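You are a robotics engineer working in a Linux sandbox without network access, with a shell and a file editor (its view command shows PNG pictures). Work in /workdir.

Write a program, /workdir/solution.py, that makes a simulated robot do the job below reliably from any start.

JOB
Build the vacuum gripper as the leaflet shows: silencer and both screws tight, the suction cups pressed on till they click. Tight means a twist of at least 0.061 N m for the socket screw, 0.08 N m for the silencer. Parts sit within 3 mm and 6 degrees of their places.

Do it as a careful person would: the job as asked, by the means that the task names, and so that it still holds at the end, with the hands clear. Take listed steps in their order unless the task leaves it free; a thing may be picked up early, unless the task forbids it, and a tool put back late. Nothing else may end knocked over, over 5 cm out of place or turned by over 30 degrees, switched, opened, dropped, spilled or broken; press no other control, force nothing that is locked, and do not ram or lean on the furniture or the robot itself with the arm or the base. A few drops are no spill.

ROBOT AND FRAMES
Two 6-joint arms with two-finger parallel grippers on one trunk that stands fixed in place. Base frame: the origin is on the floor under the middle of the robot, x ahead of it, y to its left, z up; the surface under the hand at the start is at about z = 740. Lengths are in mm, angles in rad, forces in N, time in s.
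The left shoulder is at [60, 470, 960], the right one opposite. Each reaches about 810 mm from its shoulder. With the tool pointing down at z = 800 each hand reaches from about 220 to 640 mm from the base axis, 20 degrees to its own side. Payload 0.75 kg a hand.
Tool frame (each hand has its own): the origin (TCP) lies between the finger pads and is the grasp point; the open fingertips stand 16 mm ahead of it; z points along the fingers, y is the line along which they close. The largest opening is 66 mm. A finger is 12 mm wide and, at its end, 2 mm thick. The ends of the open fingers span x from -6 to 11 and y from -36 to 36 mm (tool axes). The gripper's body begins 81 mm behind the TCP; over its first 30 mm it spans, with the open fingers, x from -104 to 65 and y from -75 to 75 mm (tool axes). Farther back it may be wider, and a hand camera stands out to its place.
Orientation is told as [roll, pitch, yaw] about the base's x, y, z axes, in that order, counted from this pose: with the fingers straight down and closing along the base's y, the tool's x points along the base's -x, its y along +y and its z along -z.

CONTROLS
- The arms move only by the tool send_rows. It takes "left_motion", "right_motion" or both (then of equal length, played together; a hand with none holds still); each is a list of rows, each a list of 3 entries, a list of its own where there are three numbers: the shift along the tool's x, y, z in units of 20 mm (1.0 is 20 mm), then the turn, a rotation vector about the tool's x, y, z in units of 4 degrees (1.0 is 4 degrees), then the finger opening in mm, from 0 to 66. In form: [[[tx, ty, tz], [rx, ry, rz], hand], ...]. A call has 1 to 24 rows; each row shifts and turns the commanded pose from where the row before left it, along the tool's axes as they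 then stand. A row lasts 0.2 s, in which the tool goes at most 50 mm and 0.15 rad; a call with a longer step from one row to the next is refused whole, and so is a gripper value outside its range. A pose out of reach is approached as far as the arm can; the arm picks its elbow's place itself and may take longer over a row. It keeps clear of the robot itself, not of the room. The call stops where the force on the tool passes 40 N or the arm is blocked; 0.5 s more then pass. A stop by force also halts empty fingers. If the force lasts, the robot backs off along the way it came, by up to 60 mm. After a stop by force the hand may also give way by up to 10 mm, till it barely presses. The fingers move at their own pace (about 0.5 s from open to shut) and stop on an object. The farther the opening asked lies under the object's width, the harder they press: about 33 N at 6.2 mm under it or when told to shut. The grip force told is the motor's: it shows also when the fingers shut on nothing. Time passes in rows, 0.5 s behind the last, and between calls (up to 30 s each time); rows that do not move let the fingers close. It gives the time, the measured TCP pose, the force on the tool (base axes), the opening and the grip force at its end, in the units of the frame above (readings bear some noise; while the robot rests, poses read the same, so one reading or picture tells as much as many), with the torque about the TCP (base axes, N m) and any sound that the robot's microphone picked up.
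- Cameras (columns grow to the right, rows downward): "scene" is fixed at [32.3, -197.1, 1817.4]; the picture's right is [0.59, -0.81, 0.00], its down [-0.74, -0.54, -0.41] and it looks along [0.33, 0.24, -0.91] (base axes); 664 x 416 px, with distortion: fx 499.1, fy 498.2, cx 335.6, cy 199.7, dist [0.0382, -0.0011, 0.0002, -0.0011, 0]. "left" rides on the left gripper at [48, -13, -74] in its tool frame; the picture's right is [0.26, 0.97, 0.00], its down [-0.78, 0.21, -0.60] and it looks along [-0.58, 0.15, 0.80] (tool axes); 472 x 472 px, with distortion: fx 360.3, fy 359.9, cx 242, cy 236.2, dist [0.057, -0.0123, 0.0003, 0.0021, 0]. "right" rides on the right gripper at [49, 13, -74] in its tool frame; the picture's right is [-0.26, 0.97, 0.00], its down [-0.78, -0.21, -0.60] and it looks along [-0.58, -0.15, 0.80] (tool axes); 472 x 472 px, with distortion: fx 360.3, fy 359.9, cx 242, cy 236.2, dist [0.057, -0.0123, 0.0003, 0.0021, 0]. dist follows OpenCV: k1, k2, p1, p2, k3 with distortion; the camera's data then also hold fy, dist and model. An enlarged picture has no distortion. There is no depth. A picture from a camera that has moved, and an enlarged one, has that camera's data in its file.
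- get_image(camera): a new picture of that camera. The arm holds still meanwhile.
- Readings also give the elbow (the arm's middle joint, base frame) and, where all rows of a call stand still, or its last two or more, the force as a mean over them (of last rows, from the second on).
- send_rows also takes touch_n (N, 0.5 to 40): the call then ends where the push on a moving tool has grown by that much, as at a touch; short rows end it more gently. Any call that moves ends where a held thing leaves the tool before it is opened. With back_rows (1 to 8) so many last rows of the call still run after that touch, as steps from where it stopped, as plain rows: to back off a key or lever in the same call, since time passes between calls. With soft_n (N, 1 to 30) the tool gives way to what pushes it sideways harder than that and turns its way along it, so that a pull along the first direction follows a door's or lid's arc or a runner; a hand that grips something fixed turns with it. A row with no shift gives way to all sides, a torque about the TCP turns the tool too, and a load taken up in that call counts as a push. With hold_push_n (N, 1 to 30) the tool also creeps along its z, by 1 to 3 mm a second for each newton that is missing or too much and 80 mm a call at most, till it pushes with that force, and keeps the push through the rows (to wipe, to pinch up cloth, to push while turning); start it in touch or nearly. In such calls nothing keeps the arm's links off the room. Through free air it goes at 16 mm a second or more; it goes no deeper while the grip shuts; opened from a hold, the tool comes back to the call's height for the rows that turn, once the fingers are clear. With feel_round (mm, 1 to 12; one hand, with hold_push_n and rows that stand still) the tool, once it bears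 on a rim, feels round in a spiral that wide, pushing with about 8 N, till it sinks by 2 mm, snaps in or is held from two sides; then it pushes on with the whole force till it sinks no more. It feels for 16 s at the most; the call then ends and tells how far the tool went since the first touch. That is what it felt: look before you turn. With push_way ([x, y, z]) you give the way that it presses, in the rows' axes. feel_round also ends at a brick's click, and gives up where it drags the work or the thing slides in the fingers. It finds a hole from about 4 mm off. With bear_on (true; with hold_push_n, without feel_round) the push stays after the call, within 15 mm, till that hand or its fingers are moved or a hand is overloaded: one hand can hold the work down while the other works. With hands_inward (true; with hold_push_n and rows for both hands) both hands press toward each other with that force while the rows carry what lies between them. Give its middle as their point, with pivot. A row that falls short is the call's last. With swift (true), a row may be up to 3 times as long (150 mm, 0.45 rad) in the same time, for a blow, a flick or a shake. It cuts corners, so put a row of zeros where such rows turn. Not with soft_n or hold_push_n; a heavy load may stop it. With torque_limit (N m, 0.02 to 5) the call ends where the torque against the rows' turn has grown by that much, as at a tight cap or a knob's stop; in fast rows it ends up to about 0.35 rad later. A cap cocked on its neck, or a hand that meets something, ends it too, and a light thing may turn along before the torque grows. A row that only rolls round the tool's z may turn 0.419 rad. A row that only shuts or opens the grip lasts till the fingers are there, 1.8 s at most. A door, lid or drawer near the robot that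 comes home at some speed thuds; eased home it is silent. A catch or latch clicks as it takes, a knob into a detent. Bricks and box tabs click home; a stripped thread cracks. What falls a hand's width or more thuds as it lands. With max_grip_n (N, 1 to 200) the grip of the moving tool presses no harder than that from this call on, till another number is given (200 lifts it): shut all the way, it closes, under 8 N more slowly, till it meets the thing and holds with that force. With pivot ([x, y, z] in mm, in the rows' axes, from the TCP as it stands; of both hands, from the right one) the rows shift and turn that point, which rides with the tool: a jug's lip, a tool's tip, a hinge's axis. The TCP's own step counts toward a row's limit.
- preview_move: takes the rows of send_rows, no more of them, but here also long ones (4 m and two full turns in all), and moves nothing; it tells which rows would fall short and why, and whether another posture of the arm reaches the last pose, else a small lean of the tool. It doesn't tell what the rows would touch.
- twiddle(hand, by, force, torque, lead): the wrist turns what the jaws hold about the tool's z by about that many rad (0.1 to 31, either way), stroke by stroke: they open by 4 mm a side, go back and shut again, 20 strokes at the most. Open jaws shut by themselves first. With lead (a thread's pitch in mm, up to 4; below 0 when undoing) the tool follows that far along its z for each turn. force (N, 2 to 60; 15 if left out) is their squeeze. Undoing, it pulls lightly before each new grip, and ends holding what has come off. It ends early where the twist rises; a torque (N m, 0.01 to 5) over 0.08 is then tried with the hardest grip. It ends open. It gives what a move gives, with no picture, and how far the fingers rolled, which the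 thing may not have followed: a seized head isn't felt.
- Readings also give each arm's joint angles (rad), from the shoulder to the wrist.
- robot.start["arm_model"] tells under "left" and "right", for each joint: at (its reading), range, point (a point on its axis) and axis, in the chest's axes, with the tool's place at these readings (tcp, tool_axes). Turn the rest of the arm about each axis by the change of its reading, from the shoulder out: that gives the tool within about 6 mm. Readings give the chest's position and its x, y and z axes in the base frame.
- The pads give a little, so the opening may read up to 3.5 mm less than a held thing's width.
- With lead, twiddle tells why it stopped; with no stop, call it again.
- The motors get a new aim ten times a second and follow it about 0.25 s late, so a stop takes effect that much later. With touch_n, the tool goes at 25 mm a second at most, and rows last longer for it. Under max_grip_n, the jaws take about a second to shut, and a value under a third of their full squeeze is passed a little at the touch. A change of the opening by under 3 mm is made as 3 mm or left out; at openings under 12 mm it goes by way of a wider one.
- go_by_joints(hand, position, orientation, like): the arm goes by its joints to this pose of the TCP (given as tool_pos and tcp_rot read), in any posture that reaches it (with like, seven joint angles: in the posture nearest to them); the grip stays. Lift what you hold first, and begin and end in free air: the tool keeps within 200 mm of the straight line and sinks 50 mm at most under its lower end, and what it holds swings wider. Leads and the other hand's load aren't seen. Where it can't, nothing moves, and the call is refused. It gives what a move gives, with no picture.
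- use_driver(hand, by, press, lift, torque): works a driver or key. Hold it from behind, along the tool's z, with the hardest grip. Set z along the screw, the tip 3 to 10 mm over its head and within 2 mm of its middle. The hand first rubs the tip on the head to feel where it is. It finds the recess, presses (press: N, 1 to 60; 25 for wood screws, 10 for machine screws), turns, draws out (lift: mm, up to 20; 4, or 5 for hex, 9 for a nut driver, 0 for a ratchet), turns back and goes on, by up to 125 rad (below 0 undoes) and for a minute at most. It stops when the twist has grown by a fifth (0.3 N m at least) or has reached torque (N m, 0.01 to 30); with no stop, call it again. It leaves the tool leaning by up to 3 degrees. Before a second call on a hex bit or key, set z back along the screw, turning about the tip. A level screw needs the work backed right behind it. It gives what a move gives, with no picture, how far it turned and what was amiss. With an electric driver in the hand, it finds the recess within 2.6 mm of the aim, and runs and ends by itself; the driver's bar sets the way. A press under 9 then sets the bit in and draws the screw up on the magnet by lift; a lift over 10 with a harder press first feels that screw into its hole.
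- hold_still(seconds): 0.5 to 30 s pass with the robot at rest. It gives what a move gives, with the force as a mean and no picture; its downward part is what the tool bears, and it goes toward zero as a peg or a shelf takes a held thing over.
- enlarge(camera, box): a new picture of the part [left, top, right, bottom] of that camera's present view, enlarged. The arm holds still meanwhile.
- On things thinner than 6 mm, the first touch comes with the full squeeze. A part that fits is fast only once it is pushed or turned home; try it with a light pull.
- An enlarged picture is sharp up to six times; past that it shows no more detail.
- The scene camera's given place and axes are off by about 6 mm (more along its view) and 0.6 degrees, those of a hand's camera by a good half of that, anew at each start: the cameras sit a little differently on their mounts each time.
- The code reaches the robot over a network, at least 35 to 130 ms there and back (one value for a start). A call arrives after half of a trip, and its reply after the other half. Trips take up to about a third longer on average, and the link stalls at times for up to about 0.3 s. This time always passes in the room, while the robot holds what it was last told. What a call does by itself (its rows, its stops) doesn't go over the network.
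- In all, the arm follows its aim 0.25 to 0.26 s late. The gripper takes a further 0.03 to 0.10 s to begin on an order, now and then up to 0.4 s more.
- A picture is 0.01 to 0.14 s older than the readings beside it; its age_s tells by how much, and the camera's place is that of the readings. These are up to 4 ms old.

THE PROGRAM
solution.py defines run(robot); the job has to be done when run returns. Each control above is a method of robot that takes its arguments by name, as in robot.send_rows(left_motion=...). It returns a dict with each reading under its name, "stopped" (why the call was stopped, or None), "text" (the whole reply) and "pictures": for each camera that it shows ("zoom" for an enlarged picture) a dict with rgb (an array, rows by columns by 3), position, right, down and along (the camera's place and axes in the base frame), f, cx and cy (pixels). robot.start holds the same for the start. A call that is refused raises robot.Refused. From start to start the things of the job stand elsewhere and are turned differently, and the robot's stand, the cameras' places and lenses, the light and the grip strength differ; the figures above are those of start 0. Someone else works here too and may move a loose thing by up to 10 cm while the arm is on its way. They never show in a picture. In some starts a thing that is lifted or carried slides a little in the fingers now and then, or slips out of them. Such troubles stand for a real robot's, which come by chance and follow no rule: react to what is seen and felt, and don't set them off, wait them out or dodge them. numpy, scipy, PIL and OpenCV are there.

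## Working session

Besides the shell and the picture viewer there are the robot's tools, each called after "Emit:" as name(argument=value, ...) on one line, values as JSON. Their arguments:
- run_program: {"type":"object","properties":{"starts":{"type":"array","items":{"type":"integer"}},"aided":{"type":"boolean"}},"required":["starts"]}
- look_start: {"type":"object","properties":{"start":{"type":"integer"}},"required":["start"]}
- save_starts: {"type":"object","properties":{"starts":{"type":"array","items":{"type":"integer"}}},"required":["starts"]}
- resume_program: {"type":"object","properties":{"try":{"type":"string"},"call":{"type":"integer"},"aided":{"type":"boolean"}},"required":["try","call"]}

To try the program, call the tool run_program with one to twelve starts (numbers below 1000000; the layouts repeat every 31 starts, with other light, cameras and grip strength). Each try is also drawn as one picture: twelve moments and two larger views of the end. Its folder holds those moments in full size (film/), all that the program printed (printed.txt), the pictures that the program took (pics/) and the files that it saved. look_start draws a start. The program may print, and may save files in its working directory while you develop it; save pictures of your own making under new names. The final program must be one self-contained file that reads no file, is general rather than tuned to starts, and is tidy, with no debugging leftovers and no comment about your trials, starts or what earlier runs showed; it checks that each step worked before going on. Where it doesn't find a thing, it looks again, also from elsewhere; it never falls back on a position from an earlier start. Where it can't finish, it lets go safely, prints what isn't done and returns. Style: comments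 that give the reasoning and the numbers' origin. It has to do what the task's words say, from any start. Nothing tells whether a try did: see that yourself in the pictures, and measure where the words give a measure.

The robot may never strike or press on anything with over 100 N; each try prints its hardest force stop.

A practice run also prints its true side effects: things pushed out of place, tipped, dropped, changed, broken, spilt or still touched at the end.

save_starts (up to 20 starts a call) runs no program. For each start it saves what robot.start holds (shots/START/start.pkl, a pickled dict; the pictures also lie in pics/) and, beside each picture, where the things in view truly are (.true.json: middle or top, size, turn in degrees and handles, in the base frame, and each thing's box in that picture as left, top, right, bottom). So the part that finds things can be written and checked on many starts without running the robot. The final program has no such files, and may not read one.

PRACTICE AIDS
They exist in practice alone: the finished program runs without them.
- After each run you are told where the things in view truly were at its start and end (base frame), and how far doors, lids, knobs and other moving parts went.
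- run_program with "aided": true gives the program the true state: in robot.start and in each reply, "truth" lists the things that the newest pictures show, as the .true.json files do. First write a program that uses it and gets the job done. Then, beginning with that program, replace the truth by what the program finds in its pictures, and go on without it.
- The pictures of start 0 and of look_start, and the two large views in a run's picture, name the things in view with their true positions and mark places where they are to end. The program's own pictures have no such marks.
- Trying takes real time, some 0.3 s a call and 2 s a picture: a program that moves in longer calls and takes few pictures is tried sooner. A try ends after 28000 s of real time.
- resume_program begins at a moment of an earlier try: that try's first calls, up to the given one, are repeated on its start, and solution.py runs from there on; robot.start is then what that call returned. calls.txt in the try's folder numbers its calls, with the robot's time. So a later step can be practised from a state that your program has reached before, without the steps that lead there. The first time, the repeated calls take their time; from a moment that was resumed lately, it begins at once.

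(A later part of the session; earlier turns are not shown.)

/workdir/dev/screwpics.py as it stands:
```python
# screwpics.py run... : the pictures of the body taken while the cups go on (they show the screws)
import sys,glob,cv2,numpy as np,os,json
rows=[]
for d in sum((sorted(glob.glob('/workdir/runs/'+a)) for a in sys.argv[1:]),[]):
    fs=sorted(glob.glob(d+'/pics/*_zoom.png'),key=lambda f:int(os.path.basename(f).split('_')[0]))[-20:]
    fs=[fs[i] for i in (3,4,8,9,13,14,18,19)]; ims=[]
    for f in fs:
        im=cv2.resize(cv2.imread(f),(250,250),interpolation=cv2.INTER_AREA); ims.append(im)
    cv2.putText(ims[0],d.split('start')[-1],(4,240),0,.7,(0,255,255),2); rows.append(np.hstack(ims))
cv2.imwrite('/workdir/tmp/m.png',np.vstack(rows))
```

View /workdir/tmp/m.png

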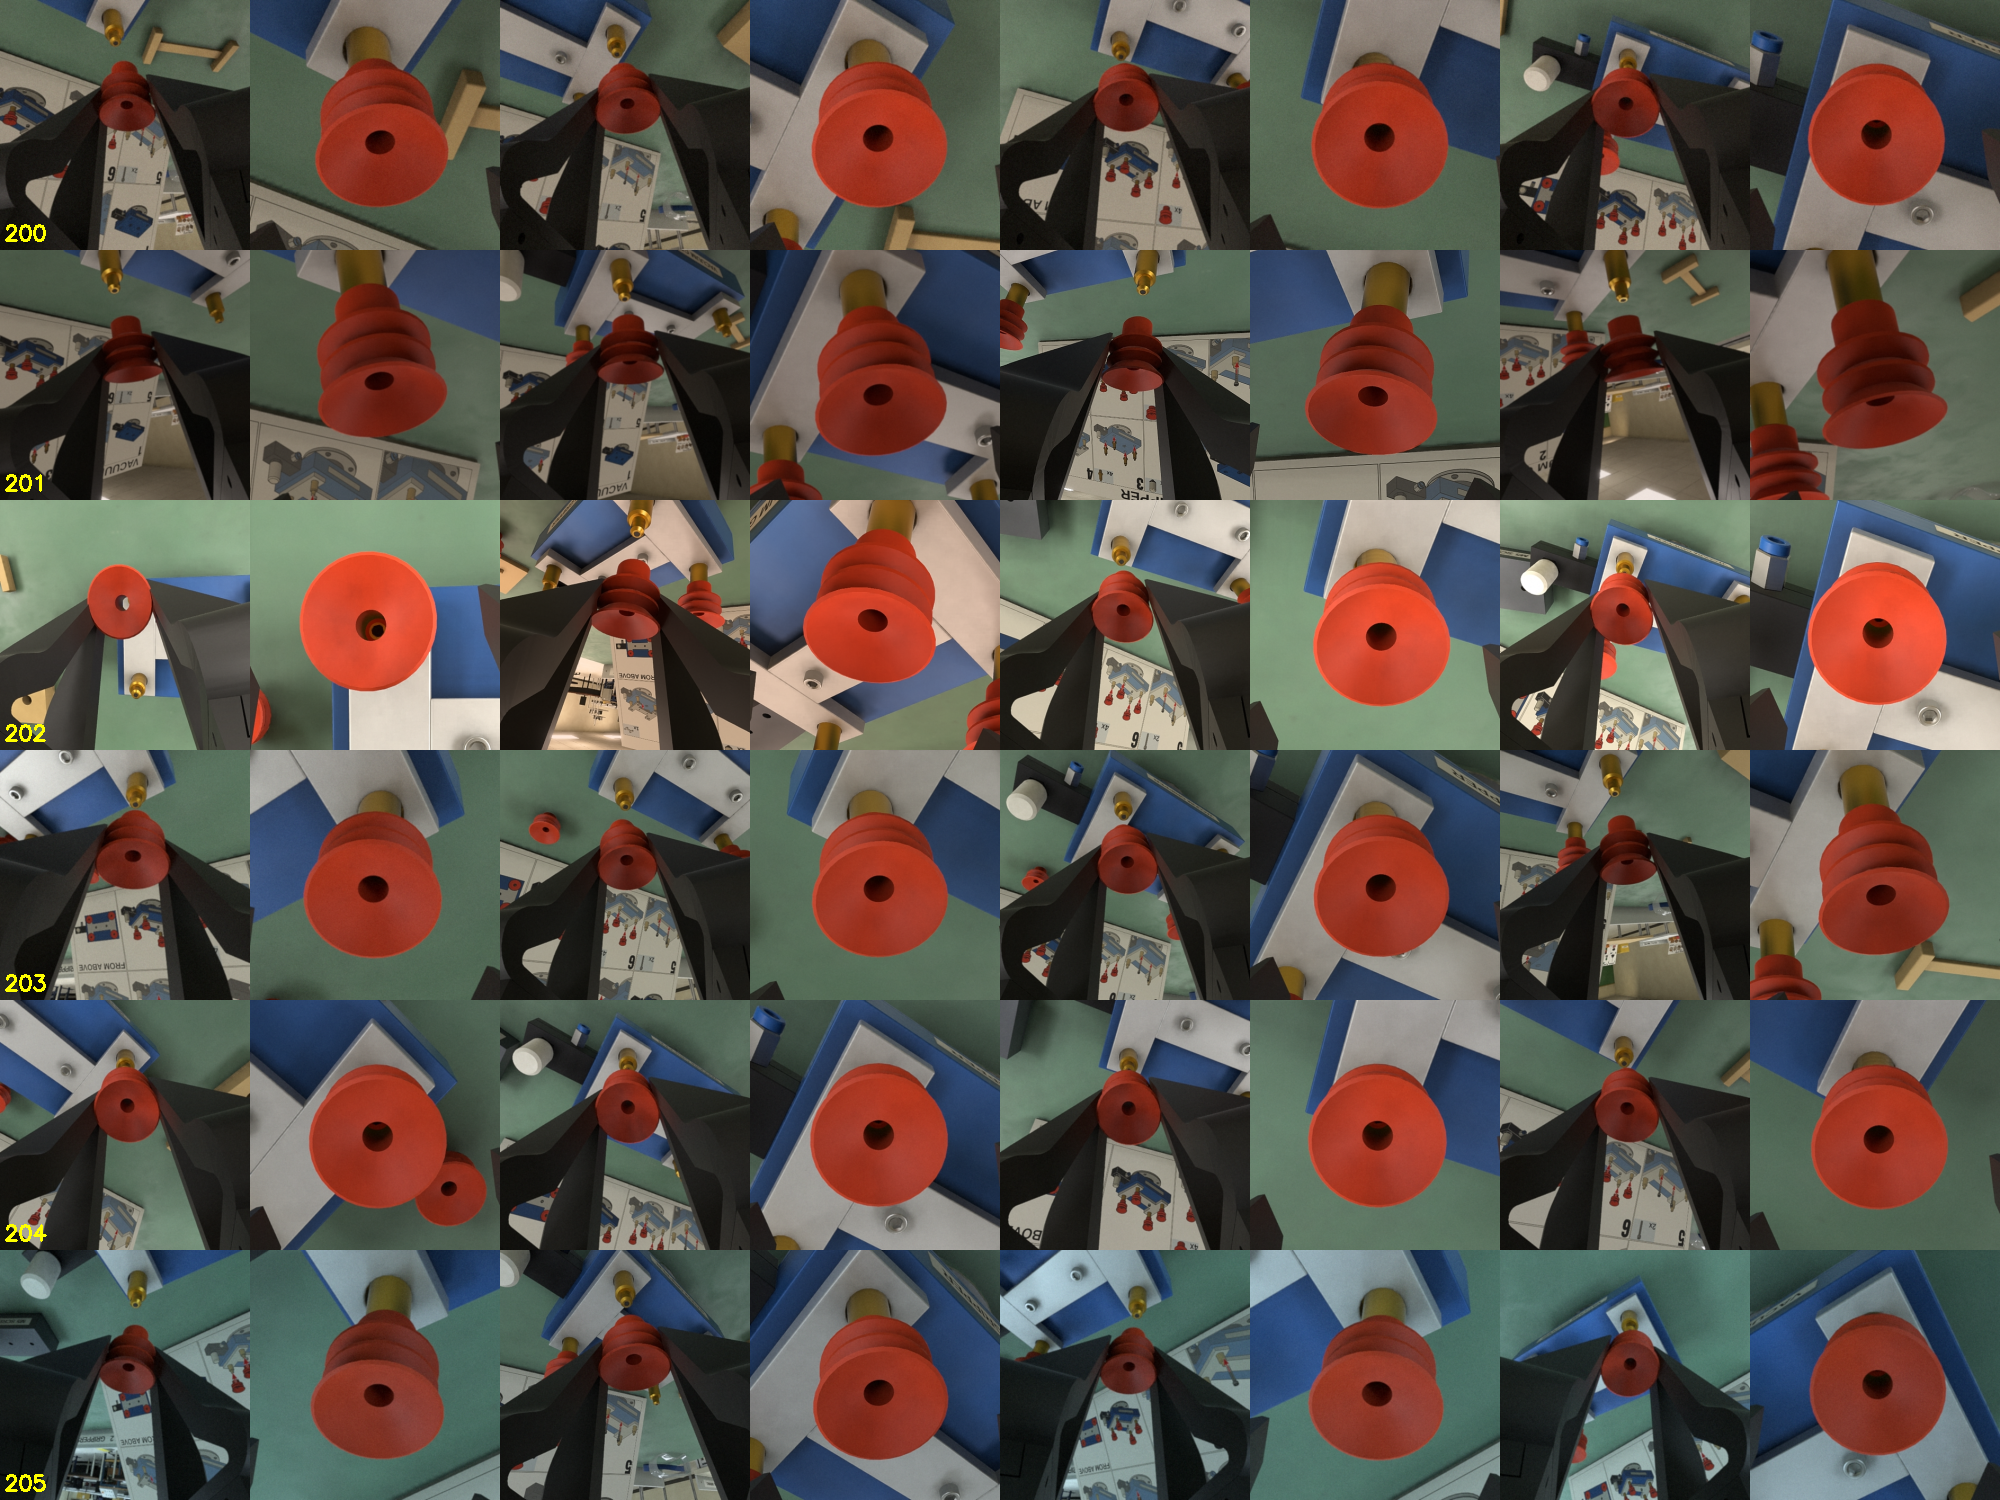

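Emit:
run_program(starts=[212,213,214,215,216,217,218,219,220,221,222,223])

```text
start 212: the program ran to its end; ended at 952 s after 628 calls; force stops 0; side effects: none; picture: runs/036_start212/film.png
truly, at the start (base frame, mm): brass stem middle [296.0, -187.0, 766.0], turned 45.0 degrees; brass stem middle [354.0, -193.0, 766.0], turned 65.0 degrees; brass stem middle [281.0, 126.0, 766.0], turned 41.0 degrees; keeper middle [500.0, 118.0, 756.0], turned -105.0 degrees; suction cup middle [373.0, -341.0, 754.0], turned 77.0 degrees; suction cup middle [570.0, -453.0, 754.0], turned 110.0 degrees; suction cup middle [305.0, -502.0, 762.0], turned 30.0 degrees; suction cup middle [294.0, -350.0, 754.0], turned -67.0 degrees; socket screw middle [472.0, -389.0, 763.0], turned -78.0 degrees; socket screw middle [479.0, -422.0, 763.0], turned -78.0 degrees; silencer middle [491.0, -321.0, 761.0], turned -156.0 degrees; hex driver middle [489.0, -471.0, 807.0], turned -78.0 degrees; stem board middle [360.0, 120.0, 751.0], turned -90.0 degrees; screw block middle [481.0, -433.0, 755.0], turned -78.0 degrees; peg board middle [352.0, -454.0, 747.0], turned -99.0 degrees; silencer block middle [320.0, -250.0, 747.0], turned -90.0 degrees
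truly, at the end (base frame, mm): brass stem middle [479.0, -202.0, 812.0], turned 33.0 degrees; brass stem middle [411.0, -98.0, 812.0], turned 110.0 degrees; brass stem middle [479.0, -98.0, 812.0], turned 28.0 degrees; keeper middle [444.0, -150.0, 809.0], turned -91.0 degrees; suction cup middle [411.0, -98.0, 844.0], turned 100.0 degrees; suction cup middle [479.0, -202.0, 844.0], turned 143.0 degrees; suction cup middle [479.0, -98.0, 844.0], turned -71.0 degrees; suction cup middle [411.0, -202.0, 844.0], turned -90.0 degrees; socket screw middle [445.0, -174.0, 799.0], turned -4.0 degrees; silencer middle [445.0, -262.0, 806.0], turned -160.0 degrees; hex driver middle [489.0, -470.0, 807.0], turned -78.0 degrees; peg board middle [356.0, -451.0, 747.0], turned -96.0 degrees; screw block middle [481.0, -433.0, 755.0], turned -78.0 degrees; silencer block middle [320.0, -250.0, 747.0], turned -90.0 degrees; stem board middle [360.0, 120.0, 751.0], turned -90.0 degrees
The vacuum gripper is built.

start 213: the program ran to its end; ended at 1090 s after 756 calls; force stops 0; side effects: none; picture: runs/036_start213/film.png
truly, at the start (base frame, mm): brass stem middle [362.0, 125.0, 766.0], turned -2.0 degrees; brass stem middle [513.0, 242.0, 766.0], turned 171.0 degrees; brass stem middle [446.0, -143.0, 766.0], turned -127.0 degrees; brass stem middle [561.0, 196.0, 748.0], turned 92.0 degrees; keeper middle [618.0, 18.0, 756.0], turned -98.0 degrees; suction cup middle [663.0, -415.0, 754.0], turned 136.0 degrees; suction cup middle [570.0, -292.0, 754.0], turned 40.0 degrees; suction cup middle [398.0, -529.0, 754.0], turned 75.0 degrees; suction cup middle [489.0, -521.0, 754.0], turned -170.0 degrees; socket screw middle [589.0, -399.0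, 763.0], turned -93.0 degrees; socket screw middle [587.0, -432.0, 763.0], turned -93.0 degrees; silencer middle [679.0, -161.0, 761.0], turned 87.0 degrees; hex driver middle [584.0, -482.0, 807.0], turned -93.0 degrees; peg board middle [460.0, -410.0, 747.0], turned -90.0 degrees; silencer block middle [420.0, -250.0, 747.0], turned -90.0 degrees; screw block middle [587.0, -444.0, 755.0], turned -93.0 degrees
truly, at the end (base frame, mm): brass stem middle [579.0, -98.0, 812.0], turned -56.0 degrees; brass stem middle [511.0, -98.0, 812.0], turned -146.0 degrees; brass stem middle [511.0, -202.0, 812.0], turned -121.0 degrees; brass stem middle [579.0, -202.0, 812.0], turned -35.0 degrees; keeper middle [545.0, -151.0, 809.0], turned -90.0 degrees; suction cup middle [511.0, -98.0, 844.0], turned 157.0 degrees; suction cup middle [579.0, -202.0, 844.0], turned -51.0 degrees; suction cup middle [579.0, -98.0, 844.0], turned -86.0 degrees; suction cup middle [511.0, -202.0, 844.0], turned -114.0 degrees; socket screw middle [545.0, -174.0, 799.0], turned -42.0 degrees; silencer middle [545.0, -262.0, 806.0], turned 127.0 degrees; hex driver middle [585.0, -482.0, 807.0], turned -93.0 degrees; peg board middle [460.0, -410.0, 747.0], turned -90.0 degrees; silencer block middle [420.0, -250.0, 747.0], turned -90.0 degrees; screw block middle [587.0, -444.0, 755.0], turned -93.0 degrees
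Looking again: something has been moved.
The vacuum gripper is built.

start 214: the program ran to its end; ended at 1365 s after 835 calls; force stops 0; side effects: none; picture: runs/036_start214/film.png
truly, at the start (base frame, mm): brass stem middle [456.0, 339.0, 766.0], turned -179.0 degrees; brass stem middle [529.0, 157.0, 766.0], turned -177.0 degrees; brass stem middle [360.0, 175.0, 766.0], turned -1.0 degrees; brass stem middle [341.0, 358.0, 766.0], turned 140.0 degrees; keeper middle [545.0, 300.0, 756.0], turned -81.0 degrees; suction cup middle [602.0, -123.0, 754.0], turned -52.0 degrees; suction cup middle [359.0, 117.0, 754.0], turned -124.0 degrees; suction cup middle [511.0, -103.0, 754.0], turned 37.0 degrees; suction cup middle [355.0, -182.0, 762.0], turned 65.0 degrees; socket screw middle [559.0, -195.0, 763.0], turned -92.0 degrees; socket screw middle [558.0, -228.0, 763.0], turned -92.0 degrees; silencer middle [588.0, 52.0, 761.0], turned 76.0 degrees; silencer block middle [370.0, -50.0, 747.0], turned -90.0 degrees; stem board middle [410.0, 320.0, 751.0], turned -90.0 degrees; peg board middle [396.0, -199.0, 747.0], turned -106.0 degrees; hex driver middle [555.0, -279.0, 807.0], turned -92.0 degrees
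truly, at the end (base frame, mm): brass stem middle [461.0, 102.0, 812.0], turned 146.0 degrees; keeper middle [495.0, 51.0, 809.0], turned -90.0 degrees; suction cup middle [529.0, -2.0, 844.0], turned -58.0 degrees; suction cup middle [529.0, 102.0, 844.0], turned -157.0 degrees; suction cup middle [461.0, -2.0, 844.0], turned -10.0 degrees; suction cup middle [461.0, 102.0, 844.0], turned -94.0 degrees; silencer middle [495.0, -62.0, 806.0], turned -89.0 degrees; stem board middle [410.0, 320.0, 751.0], turned -90.0 degrees; peg board middle [396.0, -199.0, 747.0], turned -106.0 degrees; keeper rest middle [546.0, 300.0, 746.0], turned -81.0 degrees; screw block middle [557.0, -240.0, 755.0], turned -92.0 degrees
The vacuum gripper is built.

start 215: the program ran to its end; ended at 916 s after 620 calls; force stops 0; side effects: none; picture: runs/036_start215/film.png
truly, at the start (base frame, mm): brass stem middle [415.0, 283.0, 766.0], turned -22.0 degrees; brass stem middle [245.0, 227.0, 766.0], turned -113.0 degrees; brass stem middle [367.0, 309.0, 766.0], turned -176.0 degrees; brass stem middle [256.0, 32.0, 766.0], turned -18.0 degrees; keeper middle [447.0, 147.0, 756.0], turned -123.0 degrees; suction cup middle [243.0, -351.0, 762.0], turned -165.0 degrees; suction cup middle [481.0, 13.0, 754.0], turned 78.0 degrees; suction cup middle [327.0, -476.0, 754.0], turned 148.0 degrees; suction cup middle [516.0, -213.0, 754.0], turned 42.0 degrees; socket screw middle [427.0, -372.0, 763.0], turned -87.0 degrees; socket screw middle [429.0, -405.0, 763.0], turned -87.0 degrees; silencer middle [316.0, -130.0, 761.0], turned -137.0 degrees; silencer block middle [270.0, -200.0, 747.0], turned -90.0 degrees; peg board middle [304.0, -344.0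, 747.0], turned -99.0 degrees; hex driver middle [432.0, -456.0, 807.0], turned -87.0 degrees; screw block middle [430.0, -417.0, 755.0], turned -87.0 degrees
truly, at the end (base frame, mm): brass stem middle [361.0, -48.0, 812.0], turned 12.0 degrees; brass stem middle [361.0, -152.0, 812.0], turned 43.0 degrees; brass stem middle [429.0, -48.0, 812.0], turned 60.0 degrees; brass stem middle [429.0, -152.0, 812.0], turned -39.0 degrees; keeper middle [395.0, -100.0, 809.0], turned -90.0 degrees; suction cup middle [429.0, -152.0, 844.0], turned -143.0 degrees; suction cup middle [361.0, -48.0, 844.0], turned 89.0 degrees; suction cup middle [361.0, -152.0, 844.0], turned -144.0 degrees; suction cup middle [429.0, -48.0, 844.0], turned 55.0 degrees; socket screw middle [395.0, -124.0, 799.0], turned 21.0 degrees; silencer middle [395.0, -212.0, 806.0], turned -120.0 degrees; hex driver middle [432.0, -455.0, 807.0], turned -87.0 degrees; screw block middle [430.0, -417.0, 755.0], turned -87.0 degrees; peg board middle [303.0, -343.0, 747.0], turned -100.0 degrees; silencer block middle [270.0, -200.0, 747.0], turned -90.0 degrees; stem board middle [310.0, 170.0, 751.0], turned -90.0 degrees
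The vacuum gripper is built.

start 216: the program ran to its end; ended at 1415 s after 969 calls; force stops 0; side effects: none; picture: runs/036_start216/film.png
truly, at the start (base frame, mm): brass stem middle [476.0, 106.0, 766.0], turned 2.0 degrees; brass stem middle [619.0, 532.0, 766.0], turned -102.0 degrees; brass stem middle [597.0, 486.0, 766.0], turned 89.0 degrees; brass stem middle [515.0, 232.0, 766.0], turned -177.0 degrees; keeper middle [594.0, 370.0, 756.0], turned -99.0 degrees; suction cup middle [432.0, -35.0, 754.0], turned -57.0 degrees; suction cup middle [420.0, 247.0, 754.0], turned -16.0 degrees; suction cup middle [640.0, 66.0, 754.0], turned -156.0 degrees; suction cup middle [426.0, -159.0, 762.0], turned -54.0 degrees; socket screw middle [595.0, -97.0, 763.0], turned -93.0 degrees; socket screw middle [593.0, -130.0, 763.0], turned -93.0 degrees; silencer middle [612.0, 7.0, 761.0], turned 105.0 degrees; silencer block middle [420.0, 50.0, 747.0], turned -90.0 degrees; peg board middle [427.0, -140.0, 747.0], turned -90.0 degrees; hex driver middle [589.0, -180.0, 807.0], turned -93.0 degrees; screw block middle [592.0, -142.0, 755.0], turned -93.0 degrees
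truly, at the end (base frame, mm): brass stem middle [579.0, 202.0, 812.0], turned -21.0 degrees; brass stem middle [511.0, 98.0, 812.0], turned -124.0 degrees; brass stem middle [511.0, 202.0, 812.0], turned 35.0 degrees; brass stem middle [579.0, 98.0, 812.0], turned -122.0 degrees; keeper middle [544.0, 150.0, 809.0], turned -90.0 degrees; suction cup middle [579.0, 98.0, 844.0], turned -68.0 degrees; suction cup middle [511.0, 202.0, 844.0], turned -17.0 degrees; suction cup middle [579.0, 202.0, 844.0], turned -79.0 degrees; suction cup middle [511.0, 98.0, 844.0], turned 69.0 degrees; socket screw middle [545.0, 126.0, 799.0], turned 175.0 degrees; socket screw middle [545.0, 174.0, 799.0], turned -79.0 degrees; silencer middle [545.0, 38.0, 806.0], turned 82.0 degrees; stem board middle [460.0, 420.0, 751.0], turned -90.0 degrees; keeper rest middle [595.0, 370.0, 746.0], turned -99.0 degrees; hex driver middle [590.0, -180.0, 807.0], turned -93.0 degrees; peg board middle [428.0, -140.0, 747.0], turned -90.0 degrees
The vacuum gripper is built.

start 217: the program ran to its end; ended at 1013 s after 690 calls; force stops 0; side effects: none; picture: runs/036_start217/film.png
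truly, at the start (base frame, mm): brass stem middle [553.0, 286.0, 766.0], turned -51.0 degrees; brass stem middle [224.0, 187.0, 766.0], turned 107.0 degrees; brass stem middle [360.0, 11.0, 766.0], turned 155.0 degrees; brass stem middle [336.0, 332.0, 766.0], turned -69.0 degrees; keeper middle [440.0, 98.0, 756.0], turned -90.0 degrees; suction cup middle [299.0, 22.0, 754.0], turned -154.0 degrees; suction cup middle [307.0, -134.0, 754.0], turned 48.0 degrees; suction cup middle [328.0, -470.0, 754.0], turned -114.0 degrees; suction cup middle [231.0, -468.0, 754.0], turned 166.0 degrees; silencer middle [245.0, 46.0, 761.0], turned -133.0 degrees; stem board middle [310.0, 170.0, 751.0], turned -90.0 degrees; silencer block middle [270.0, -200.0, 747.0], turned -90.0 degrees; hex driver middle [479.0, -428.0, 807.0], turned -91.0 degrees; peg board middle [310.0, -360.0, 747.0], turned -90.0 degrees; screw block middle [480.0, -389.0, 755.0], turned -91.0 degrees; leaflet middle [638.0, -12.0, 873.0], turned -98.0 degrees
truly, at the end (base frame, mm): brass stem middle [361.0, -48.0, 812.0], turned -87.0 degrees; brass stem middle [361.0, -152.0, 812.0], turned -79.0 degrees; brass stem middle [429.0, -152.0, 812.0], turned 110.0 degrees; brass stem middle [429.0, -48.0, 812.0], turned 65.0 degrees; keeper middle [395.0, -100.0, 809.0], turned -90.0 degrees; suction cup middle [361.0, -48.0, 844.0], turned 173.0 degrees; suction cup middle [429.0, -48.0, 844.0], turned 93.0 degrees; suction cup middle [429.0, -152.0, 844.0], turned -58.0 degrees; suction cup middle [361.0, -152.0, 844.0], turned -160.0 degrees; socket screw middle [395.0, -124.0, 799.0], turned 5.0 degrees; silencer middle [395.0, -212.0, 806.0], turned -126.0 degrees; hex driver middle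 [479.0, -428.0, 807.0], turned -91.0 degrees; peg board middle [310.0, -360.0, 747.0], turned -90.0 degrees; screw block middle [480.0, -389.0, 755.0], turned -91.0 degrees; silencer block middle [270.0, -200.0, 747.0], turned -90.0 degrees; stem board middle [310.0, 170.0, 751.0], turned -90.0 degrees
Looking again: something has been moved.
The vacuum gripper is built.

start 218: the program ran to its end; ended at 1082 s after 767 calls; force stops 0; side effects: none; picture: runs/036_start218/film.png
truly, at the start (base frame, mm): brass stem middle [494.0, 261.0, 766.0], turned 103.0 degrees; brass stem middle [533.0, 536.0, 766.0], turned 165.0 degrees; brass stem middle [425.0, 511.0, 766.0], turned 40.0 degrees; brass stem middle [483.0, 26.0, 766.0], turned -23.0 degrees; keeper middle [533.0, 421.0, 756.0], turned -112.0 degrees; suction cup middle [551.0, 156.0, 754.0], turned -138.0 degrees; suction cup middle [341.0, -254.0, 754.0], turned 85.0 degrees; suction cup middle [567.0, -81.0, 754.0], turned -72.0 degrees; suction cup middle [269.0, -121.0, 754.0], turned 173.0 degrees; socket screw middle [475.0, -109.0, 763.0], turned -93.0 degrees; socket screw middle [474.0, -142.0, 763.0], turned -93.0 degrees; silencer middle [587.0, 300.0, 761.0], turned 116.0 degrees; hex driver middle [471.0, -193.0, 807.0], turned -93.0 degrees; peg board middle [360.0, -110.0, 747.0], turned -90.0 degrees; silencer block middle [320.0, 50.0, 747.0], turned -90.0 degrees; screw block middle [473.0, -154.0, 755.0], turned -93.0 degrees
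truly, at the end (base frame, mm): brass stem middle [411.0, 98.0, 812.0], turned 147.0 degrees; brass stem middle [479.0, 202.0, 812.0], turned 113.0 degrees; brass stem middle [411.0, 202.0, 812.0], turned -1.0 degrees; brass stem middle [479.0, 98.0, 812.0], turned -44.0 degrees; keeper middle [445.0, 151.0, 809.0], turned 90.0 degrees; suction cup middle [411.0, 202.0, 844.0], turned -172.0 degrees; suction cup middle [479.0, 98.0, 844.0], turned 26.0 degrees; suction cup middle [411.0, 98.0, 844.0], turned -26.0 degrees; suction cup middle [479.0, 202.0, 844.0], turned -111.0 degrees; silencer middle [445.0, 38.0, 806.0], turned 81.0 degrees; stem board middle [360.0, 420.0, 751.0], turned -90.0 degrees; hex driver middle [471.0, -192.0, 807.0], turned -93.0 degrees; keeper rest middle [533.0, 421.0, 746.0], turned -111.0 degrees; screw block middle [473.0, -154.0, 755.0], turned -93.0 degrees; peg board middle [360.0, -110.0, 747.0], turned -90.0 degrees
Looking again: something has been moved.
The vacuum gripper is built.

start 219: the program ran to its end; ended at 945 s after 650 calls; force stops 0; side effects: none; picture: runs/036_start219/film.png
truly, at the start (base frame, mm): brass stem middle [581.0, 167.0, 766.0], turned -52.0 degrees; brass stem middle [522.0, -65.0, 766.0], turned -84.0 degrees; brass stem middle [498.0, 29.0, 766.0], turned -151.0 degrees; brass stem middle [580.0, 242.0, 766.0], turned 120.0 degrees; keeper middle [466.0, 175.0, 756.0], turned -92.0 degrees; suction cup middle [488.0, -226.0, 754.0], turned 52.0 degrees; suction cup middle [320.0, -115.0, 754.0], turned 47.0 degrees; suction cup middle [470.0, -287.0, 754.0], turned -162.0 degrees; suction cup middle [366.0, -489.0, 754.0], turned -111.0 degrees; silencer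 middle [356.0, -47.0, 761.0], turned -150.0 degrees; silencer block middle [320.0, -200.0, 747.0], turned -90.0 degrees; stem board middle [360.0, 170.0, 751.0], turned -90.0 degrees; peg board middle [360.0, -360.0, 747.0], turned -90.0 degrees; hex driver middle [546.0, -446.0, 807.0], turned -87.0 degrees
truly, at the end (base frame, mm): brass stem middle [411.0, -48.0, 812.0], turned -84.0 degrees; brass stem middle [479.0, -152.0, 812.0], turned -49.0 degrees; brass stem middle [411.0, -152.0, 812.0], turned -103.0 degrees; brass stem middle [479.0, -48.0, 812.0], turned 129.0 degrees; keeper middle [445.0, -100.0, 809.0], turned -90.0 degrees; suction cup middle [479.0, -48.0, 844.0], turned -50.0 degrees; suction cup middle [479.0, -152.0, 844.0], turned 13.0 degrees; suction cup middle [411.0, -152.0, 844.0], turned -67.0 degrees; socket screw middle [445.0, -124.0, 799.0], turned -117.0 degrees; silencer middle [445.0, -212.0, 806.0], turned -116.0 degrees; hex driver middle [546.0, -446.0, 807.0], turned -87.0 degrees; peg board middle [360.0, -360.0, 747.0], turned -90.0 degrees; screw block middle [544.0, -408.0, 755.0], turned -87.0 degrees; silencer block middle [320.0, -200.0, 747.0], turned -90.0 degrees; stem board middle [360.0, 170.0, 751.0], turned -90.0 degrees; keeper rest middle [466.0, 175.0, 746.0], turned -93.0 degrees
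The vacuum gripper is built.

start 220: the program ran to its end; ended at 967 s after 627 calls; force stops 0; side effects: none; picture: runs/036_start220/film.png
truly, at the start (base frame, mm): brass stem middle [395.0, -65.0, 766.0], turned 21.0 degrees; brass stem middle [424.0, -237.0, 766.0], turned -104.0 degrees; brass stem middle [317.0, 174.0, 766.0], turned -109.0 degrees; keeper middle [428.0, 135.0, 756.0], turned -73.0 degrees; suction cup middle [362.0, -493.0, 754.0], turned -1.0 degrees; suction cup middle [460.0, -104.0, 754.0], turned 35.0 degrees; suction cup middle [300.0, -281.0, 754.0], turned -128.0 degrees; suction cup middle [406.0, -294.0, 754.0], turned -128.0 degrees; socket screw middle [448.0, -398.0, 763.0], turned -86.0 degrees; socket screw middle [450.0, -431.0, 763.0], turned -86.0 degrees; silencer middle [225.0, -501.0, 761.0], turned 168.0 degrees; hex driver middle [453.0, -482.0, 807.0], turned -86.0 degrees; screw block middle [451.0, -443.0, 755.0], turned -86.0 degrees; stem board middle [260.0, 120.0, 751.0], turned -90.0 degrees; peg board middle [260.0, -410.0, 747.0], turned -90.0 degrees; silencer block middle [220.0, -250.0, 747.0], turned -90.0 degrees
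truly, at the end (base frame, mm): brass stem middle [379.0, -202.0, 812.0], turned -12.0 degrees; brass stem middle [311.0, -202.0, 812.0], turned -143.0 degrees; brass stem middle [311.0, -98.0, 812.0], turned 164.0 degrees; keeper middle [344.0, -151.0, 809.0], turned -90.0 degrees; suction cup middle [379.0, -98.0, 844.0], turned 79.0 degrees; suction cup middle [311.0, -98.0, 844.0], turned 58.0 degrees; suction cup middle [311.0, -202.0, 844.0], turned -127.0 degrees; suction cup middle [379.0, -202.0, 844.0], turned -94.0 degrees; socket screw middle [345.0, -126.0, 799.0], turned -30.0 degrees; socket screw middle [345.0, -174.0, 799.0], turned -5.0 degrees; silencer middle [345.0, -262.0, 806.0], turned -147.0 degrees; hex driver middle [454.0, -481.0, 807.0], turned -87.0 degrees; screw block middle [451.0, -443.0, 755.0], turned -87.0 degrees; peg board middle [260.0, -410.0, 747.0], turned -90.0 degrees; silencer block middle [220.0, -250.0, 747.0], turned -90.0 degrees; keeper rest middle [428.0, 134.0, 746.0], turned -73.0 degrees
The vacuum gripper is built.

start 221: the program ran to its end; ended at 1424 s after 898 calls; force stops 0; side effects: none; picture: runs/036_start221/film.png
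truly, at the start (base frame, mm): brass stem middle [569.0, 348.0, 766.0], turned -65.0 degrees; brass stem middle [484.0, -165.0, 766.0], turned 175.0 degrees; brass stem middle [419.0, 62.0, 766.0], turned -138.0 degrees; brass stem middle [402.0, -60.0, 766.0], turned -165.0 degrees; keeper middle [659.0, 106.0, 756.0], turned -106.0 degrees; suction cup middle [374.0, -227.0, 754.0], turned -108.0 degrees; suction cup middle [553.0, -212.0, 754.0], turned -6.0 degrees; suction cup middle [622.0, -205.0, 754.0], turned 44.0 degrees; suction cup middle [652.0, -89.0, 754.0], turned -69.0 degrees; silencer middle [482.0, -423.0, 761.0], turned 113.0 degrees; stem board middle [460.0, 220.0, 751.0], turned -90.0 degrees; silencer block middle [420.0, -150.0, 747.0], turned -90.0 degrees; keeper rest middle [659.0, 106.0, 746.0], turned -106.0 degrees
truly, at the end (base frame, mm): brass stem middle [579.0, 2.0, 812.0], turned -11.0 degrees; brass stem middle [511.0, -102.0, 812.0], turned 171.0 degrees; brass stem middle [511.0, 2.0, 812.0], turned -169.0 degrees; brass stem middle [579.0, -102.0, 812.0], turned -147.0 degrees; keeper middle [544.0, -50.0, 809.0], turned -90.0 degrees; suction cup middle [579.0, 2.0, 844.0], turned 141.0 degrees; suction cup middle [511.0, 2.0, 844.0], turned -41.0 degrees; suction cup middle [579.0, -102.0, 844.0], turned 20.0 degrees; suction cup middle [511.0, -102.0, 844.0], turned -145.0 degrees; silencer middle [545.0, -162.0, 806.0], turned 142.0 degrees; peg board middle [460.0, -310.0, 747.0], turned -90.0 degrees; hex driver middle [629.0, -412.0, 807.0], turned -73.0 degrees; stem board middle [460.0, 220.0, 751.0], turned -90.0 degrees; screw block middle [618.0, -375.0, 755.0], turned -73.0 degrees; silencer block middle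 [420.0, -150.0, 747.0], turned -90.0 degrees
The vacuum gripper is built.

start 222: the program ran to its end; ended at 1008 s after 704 calls; force stops 0; side effects: none; picture: runs/036_start222/film.png
truly, at the start (base frame, mm): brass stem middle [277.0, 254.0, 766.0], turned 144.0 degrees; brass stem middle [637.0, 436.0, 766.0], turned -34.0 degrees; brass stem middle [331.0, 163.0, 766.0], turned -125.0 degrees; brass stem middle [325.0, 253.0, 748.0], turned -8.0 degrees; keeper middle [473.0, 384.0, 756.0], turned -75.0 degrees; suction cup middle [325.0, -14.0, 754.0], turned -172.0 degrees; suction cup middle [493.0, 247.0, 754.0], turned -30.0 degrees; suction cup middle [532.0, 21.0, 754.0], turned 175.0 degrees; socket screw middle [477.0, -84.0, 763.0], turned -91.0 degrees; socket screw middle [476.0, -117.0, 763.0], turned -91.0 degrees; silencer middle [550.0, -87.0, 761.0], turned 115.0 degrees; hex driver middle [474.0, -168.0, 807.0], turned -91.0 degrees; peg board middle [360.0, -110.0, 747.0], turned -90.0 degrees; silencer block middle [320.0, 50.0, 747.0], turned -90.0 degrees; screw block middle [476.0, -129.0, 755.0], turned -91.0 degrees; stem board middle [324.0, 409.0, 751.0], turned -97.0 degrees
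truly, at the end (base frame, mm): brass stem middle [411.0, 202.0, 812.0], turned 157.0 degrees; brass stem middle [479.0, 98.0, 812.0], turned -79.0 degrees; brass stem middle [411.0, 98.0, 812.0], turned -124.0 degrees; brass stem middle [479.0, 202.0, 812.0], turned 2.0 degrees; keeper middle [445.0, 150.0, 809.0], turned -89.0 degrees; suction cup middle [411.0, 202.0, 844.0], turned -150.0 degrees; suction cup middle [479.0, 98.0, 844.0], turned 36.0 degrees; suction cup middle [479.0, 202.0, 844.0], turned -100.0 degrees; suction cup middle [411.0, 98.0, 844.0], turned -176.0 degrees; socket screw middle [445.0, 174.0, 799.0], turned -9.0 degrees; socket screw middle [445.0, 126.0, 799.0], turned -14.0 degrees; silencer middle [445.0, 38.0, 806.0], turned 147.0 degrees; stem board middle [324.0, 409.0, 751.0], turned -97.0 degrees; keeper rest middle [473.0, 384.0, 746.0], turned -76.0 degrees; hex driver middle [475.0, -166.0, 807.0], turned -90.0 degrees; screw block middle [475.0, -128.0, 755.0], turned -90.0 degrees
The vacuum gripper is built.

start 223: the program ran to its end; ended at 907 s after 632 calls; force stops 0; side effects: none; picture: runs/036_start223/film.png
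truly, at the start (base frame, mm): brass stem middle [237.0, 218.0, 766.0], turned -92.0 degrees; brass stem middle [222.0, 66.0, 766.0], turned -120.0 degrees; brass stem middle [298.0, -23.0, 766.0], turned -79.0 degrees; brass stem middle [358.0, 58.0, 766.0], turned -22.0 degrees; keeper middle [491.0, 92.0, 756.0], turned -110.0 degrees; suction cup middle [328.0, -132.0, 754.0], turned 29.0 degrees; suction cup middle [387.0, -370.0, 754.0], turned -110.0 degrees; suction cup middle [519.0, -128.0, 754.0], turned -167.0 degrees; suction cup middle [336.0, -223.0, 762.0], turned 56.0 degrees; socket screw middle [488.0, -304.0, 763.0], turned -99.0 degrees; socket screw middle [482.0, -336.0, 763.0], turned -99.0 degrees; silencer middle [274.0, -97.0, 761.0], turned -95.0 degrees; hex driver middle [473.0, -386.0, 807.0], turned -99.0 degrees; peg board middle [313.0, -260.0, 747.0], turned -93.0 degrees; screw block middle [480.0, -348.0, 755.0], turned -99.0 degrees; stem board middle [310.0, 220.0, 751.0], turned -90.0 degrees
truly, at the end (base frame, mm): brass stem middle [361.0, 2.0, 812.0], turned 9.0 degrees; brass stem middle [429.0, -102.0, 812.0], turned 162.0 degrees; brass stem middle [361.0, -102.0, 812.0], turned -33.0 degrees; brass stem middle [429.0, 2.0, 812.0], turned -4.0 degrees; keeper middle [395.0, -51.0, 809.0], turned -90.0 degrees; suction cup middle [361.0, 2.0, 844.0], turned 63.0 degrees; suction cup middle [361.0, -102.0, 844.0], turned -157.0 degrees; suction cup middle [429.0, 2.0, 844.0], turned 170.0 degrees; suction cup middle [429.0, -102.0, 844.0], turned 56.0 degrees; silencer middle [395.0, -162.0, 806.0], turned -107.0 degrees; hex driver middle [474.0, -386.0, 807.0], turned -100.0 degrees; screw block middle [480.0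, -348.0, 755.0], turned -99.0 degrees; peg board middle [312.0, -259.0, 747.0], turned -92.0 degrees; stem board middle [310.0, 220.0, 751.0], turned -90.0 degrees; silencer block middle [270.0, -150.0, 747.0], turned -90.0 degrees
The vacuum gripper is built.
```

```bash
cd /workdir; cp solution.py solution_036.py; python3 dev/screwpics.py '036_start21[2-7]'; cp tmp/m.png tmp/m1.png; python3 dev/screwpics.py '036_start21[89]' '036_start22*'; cp tmp/m.png tmp/m2.png
```

```text
(no output)
```

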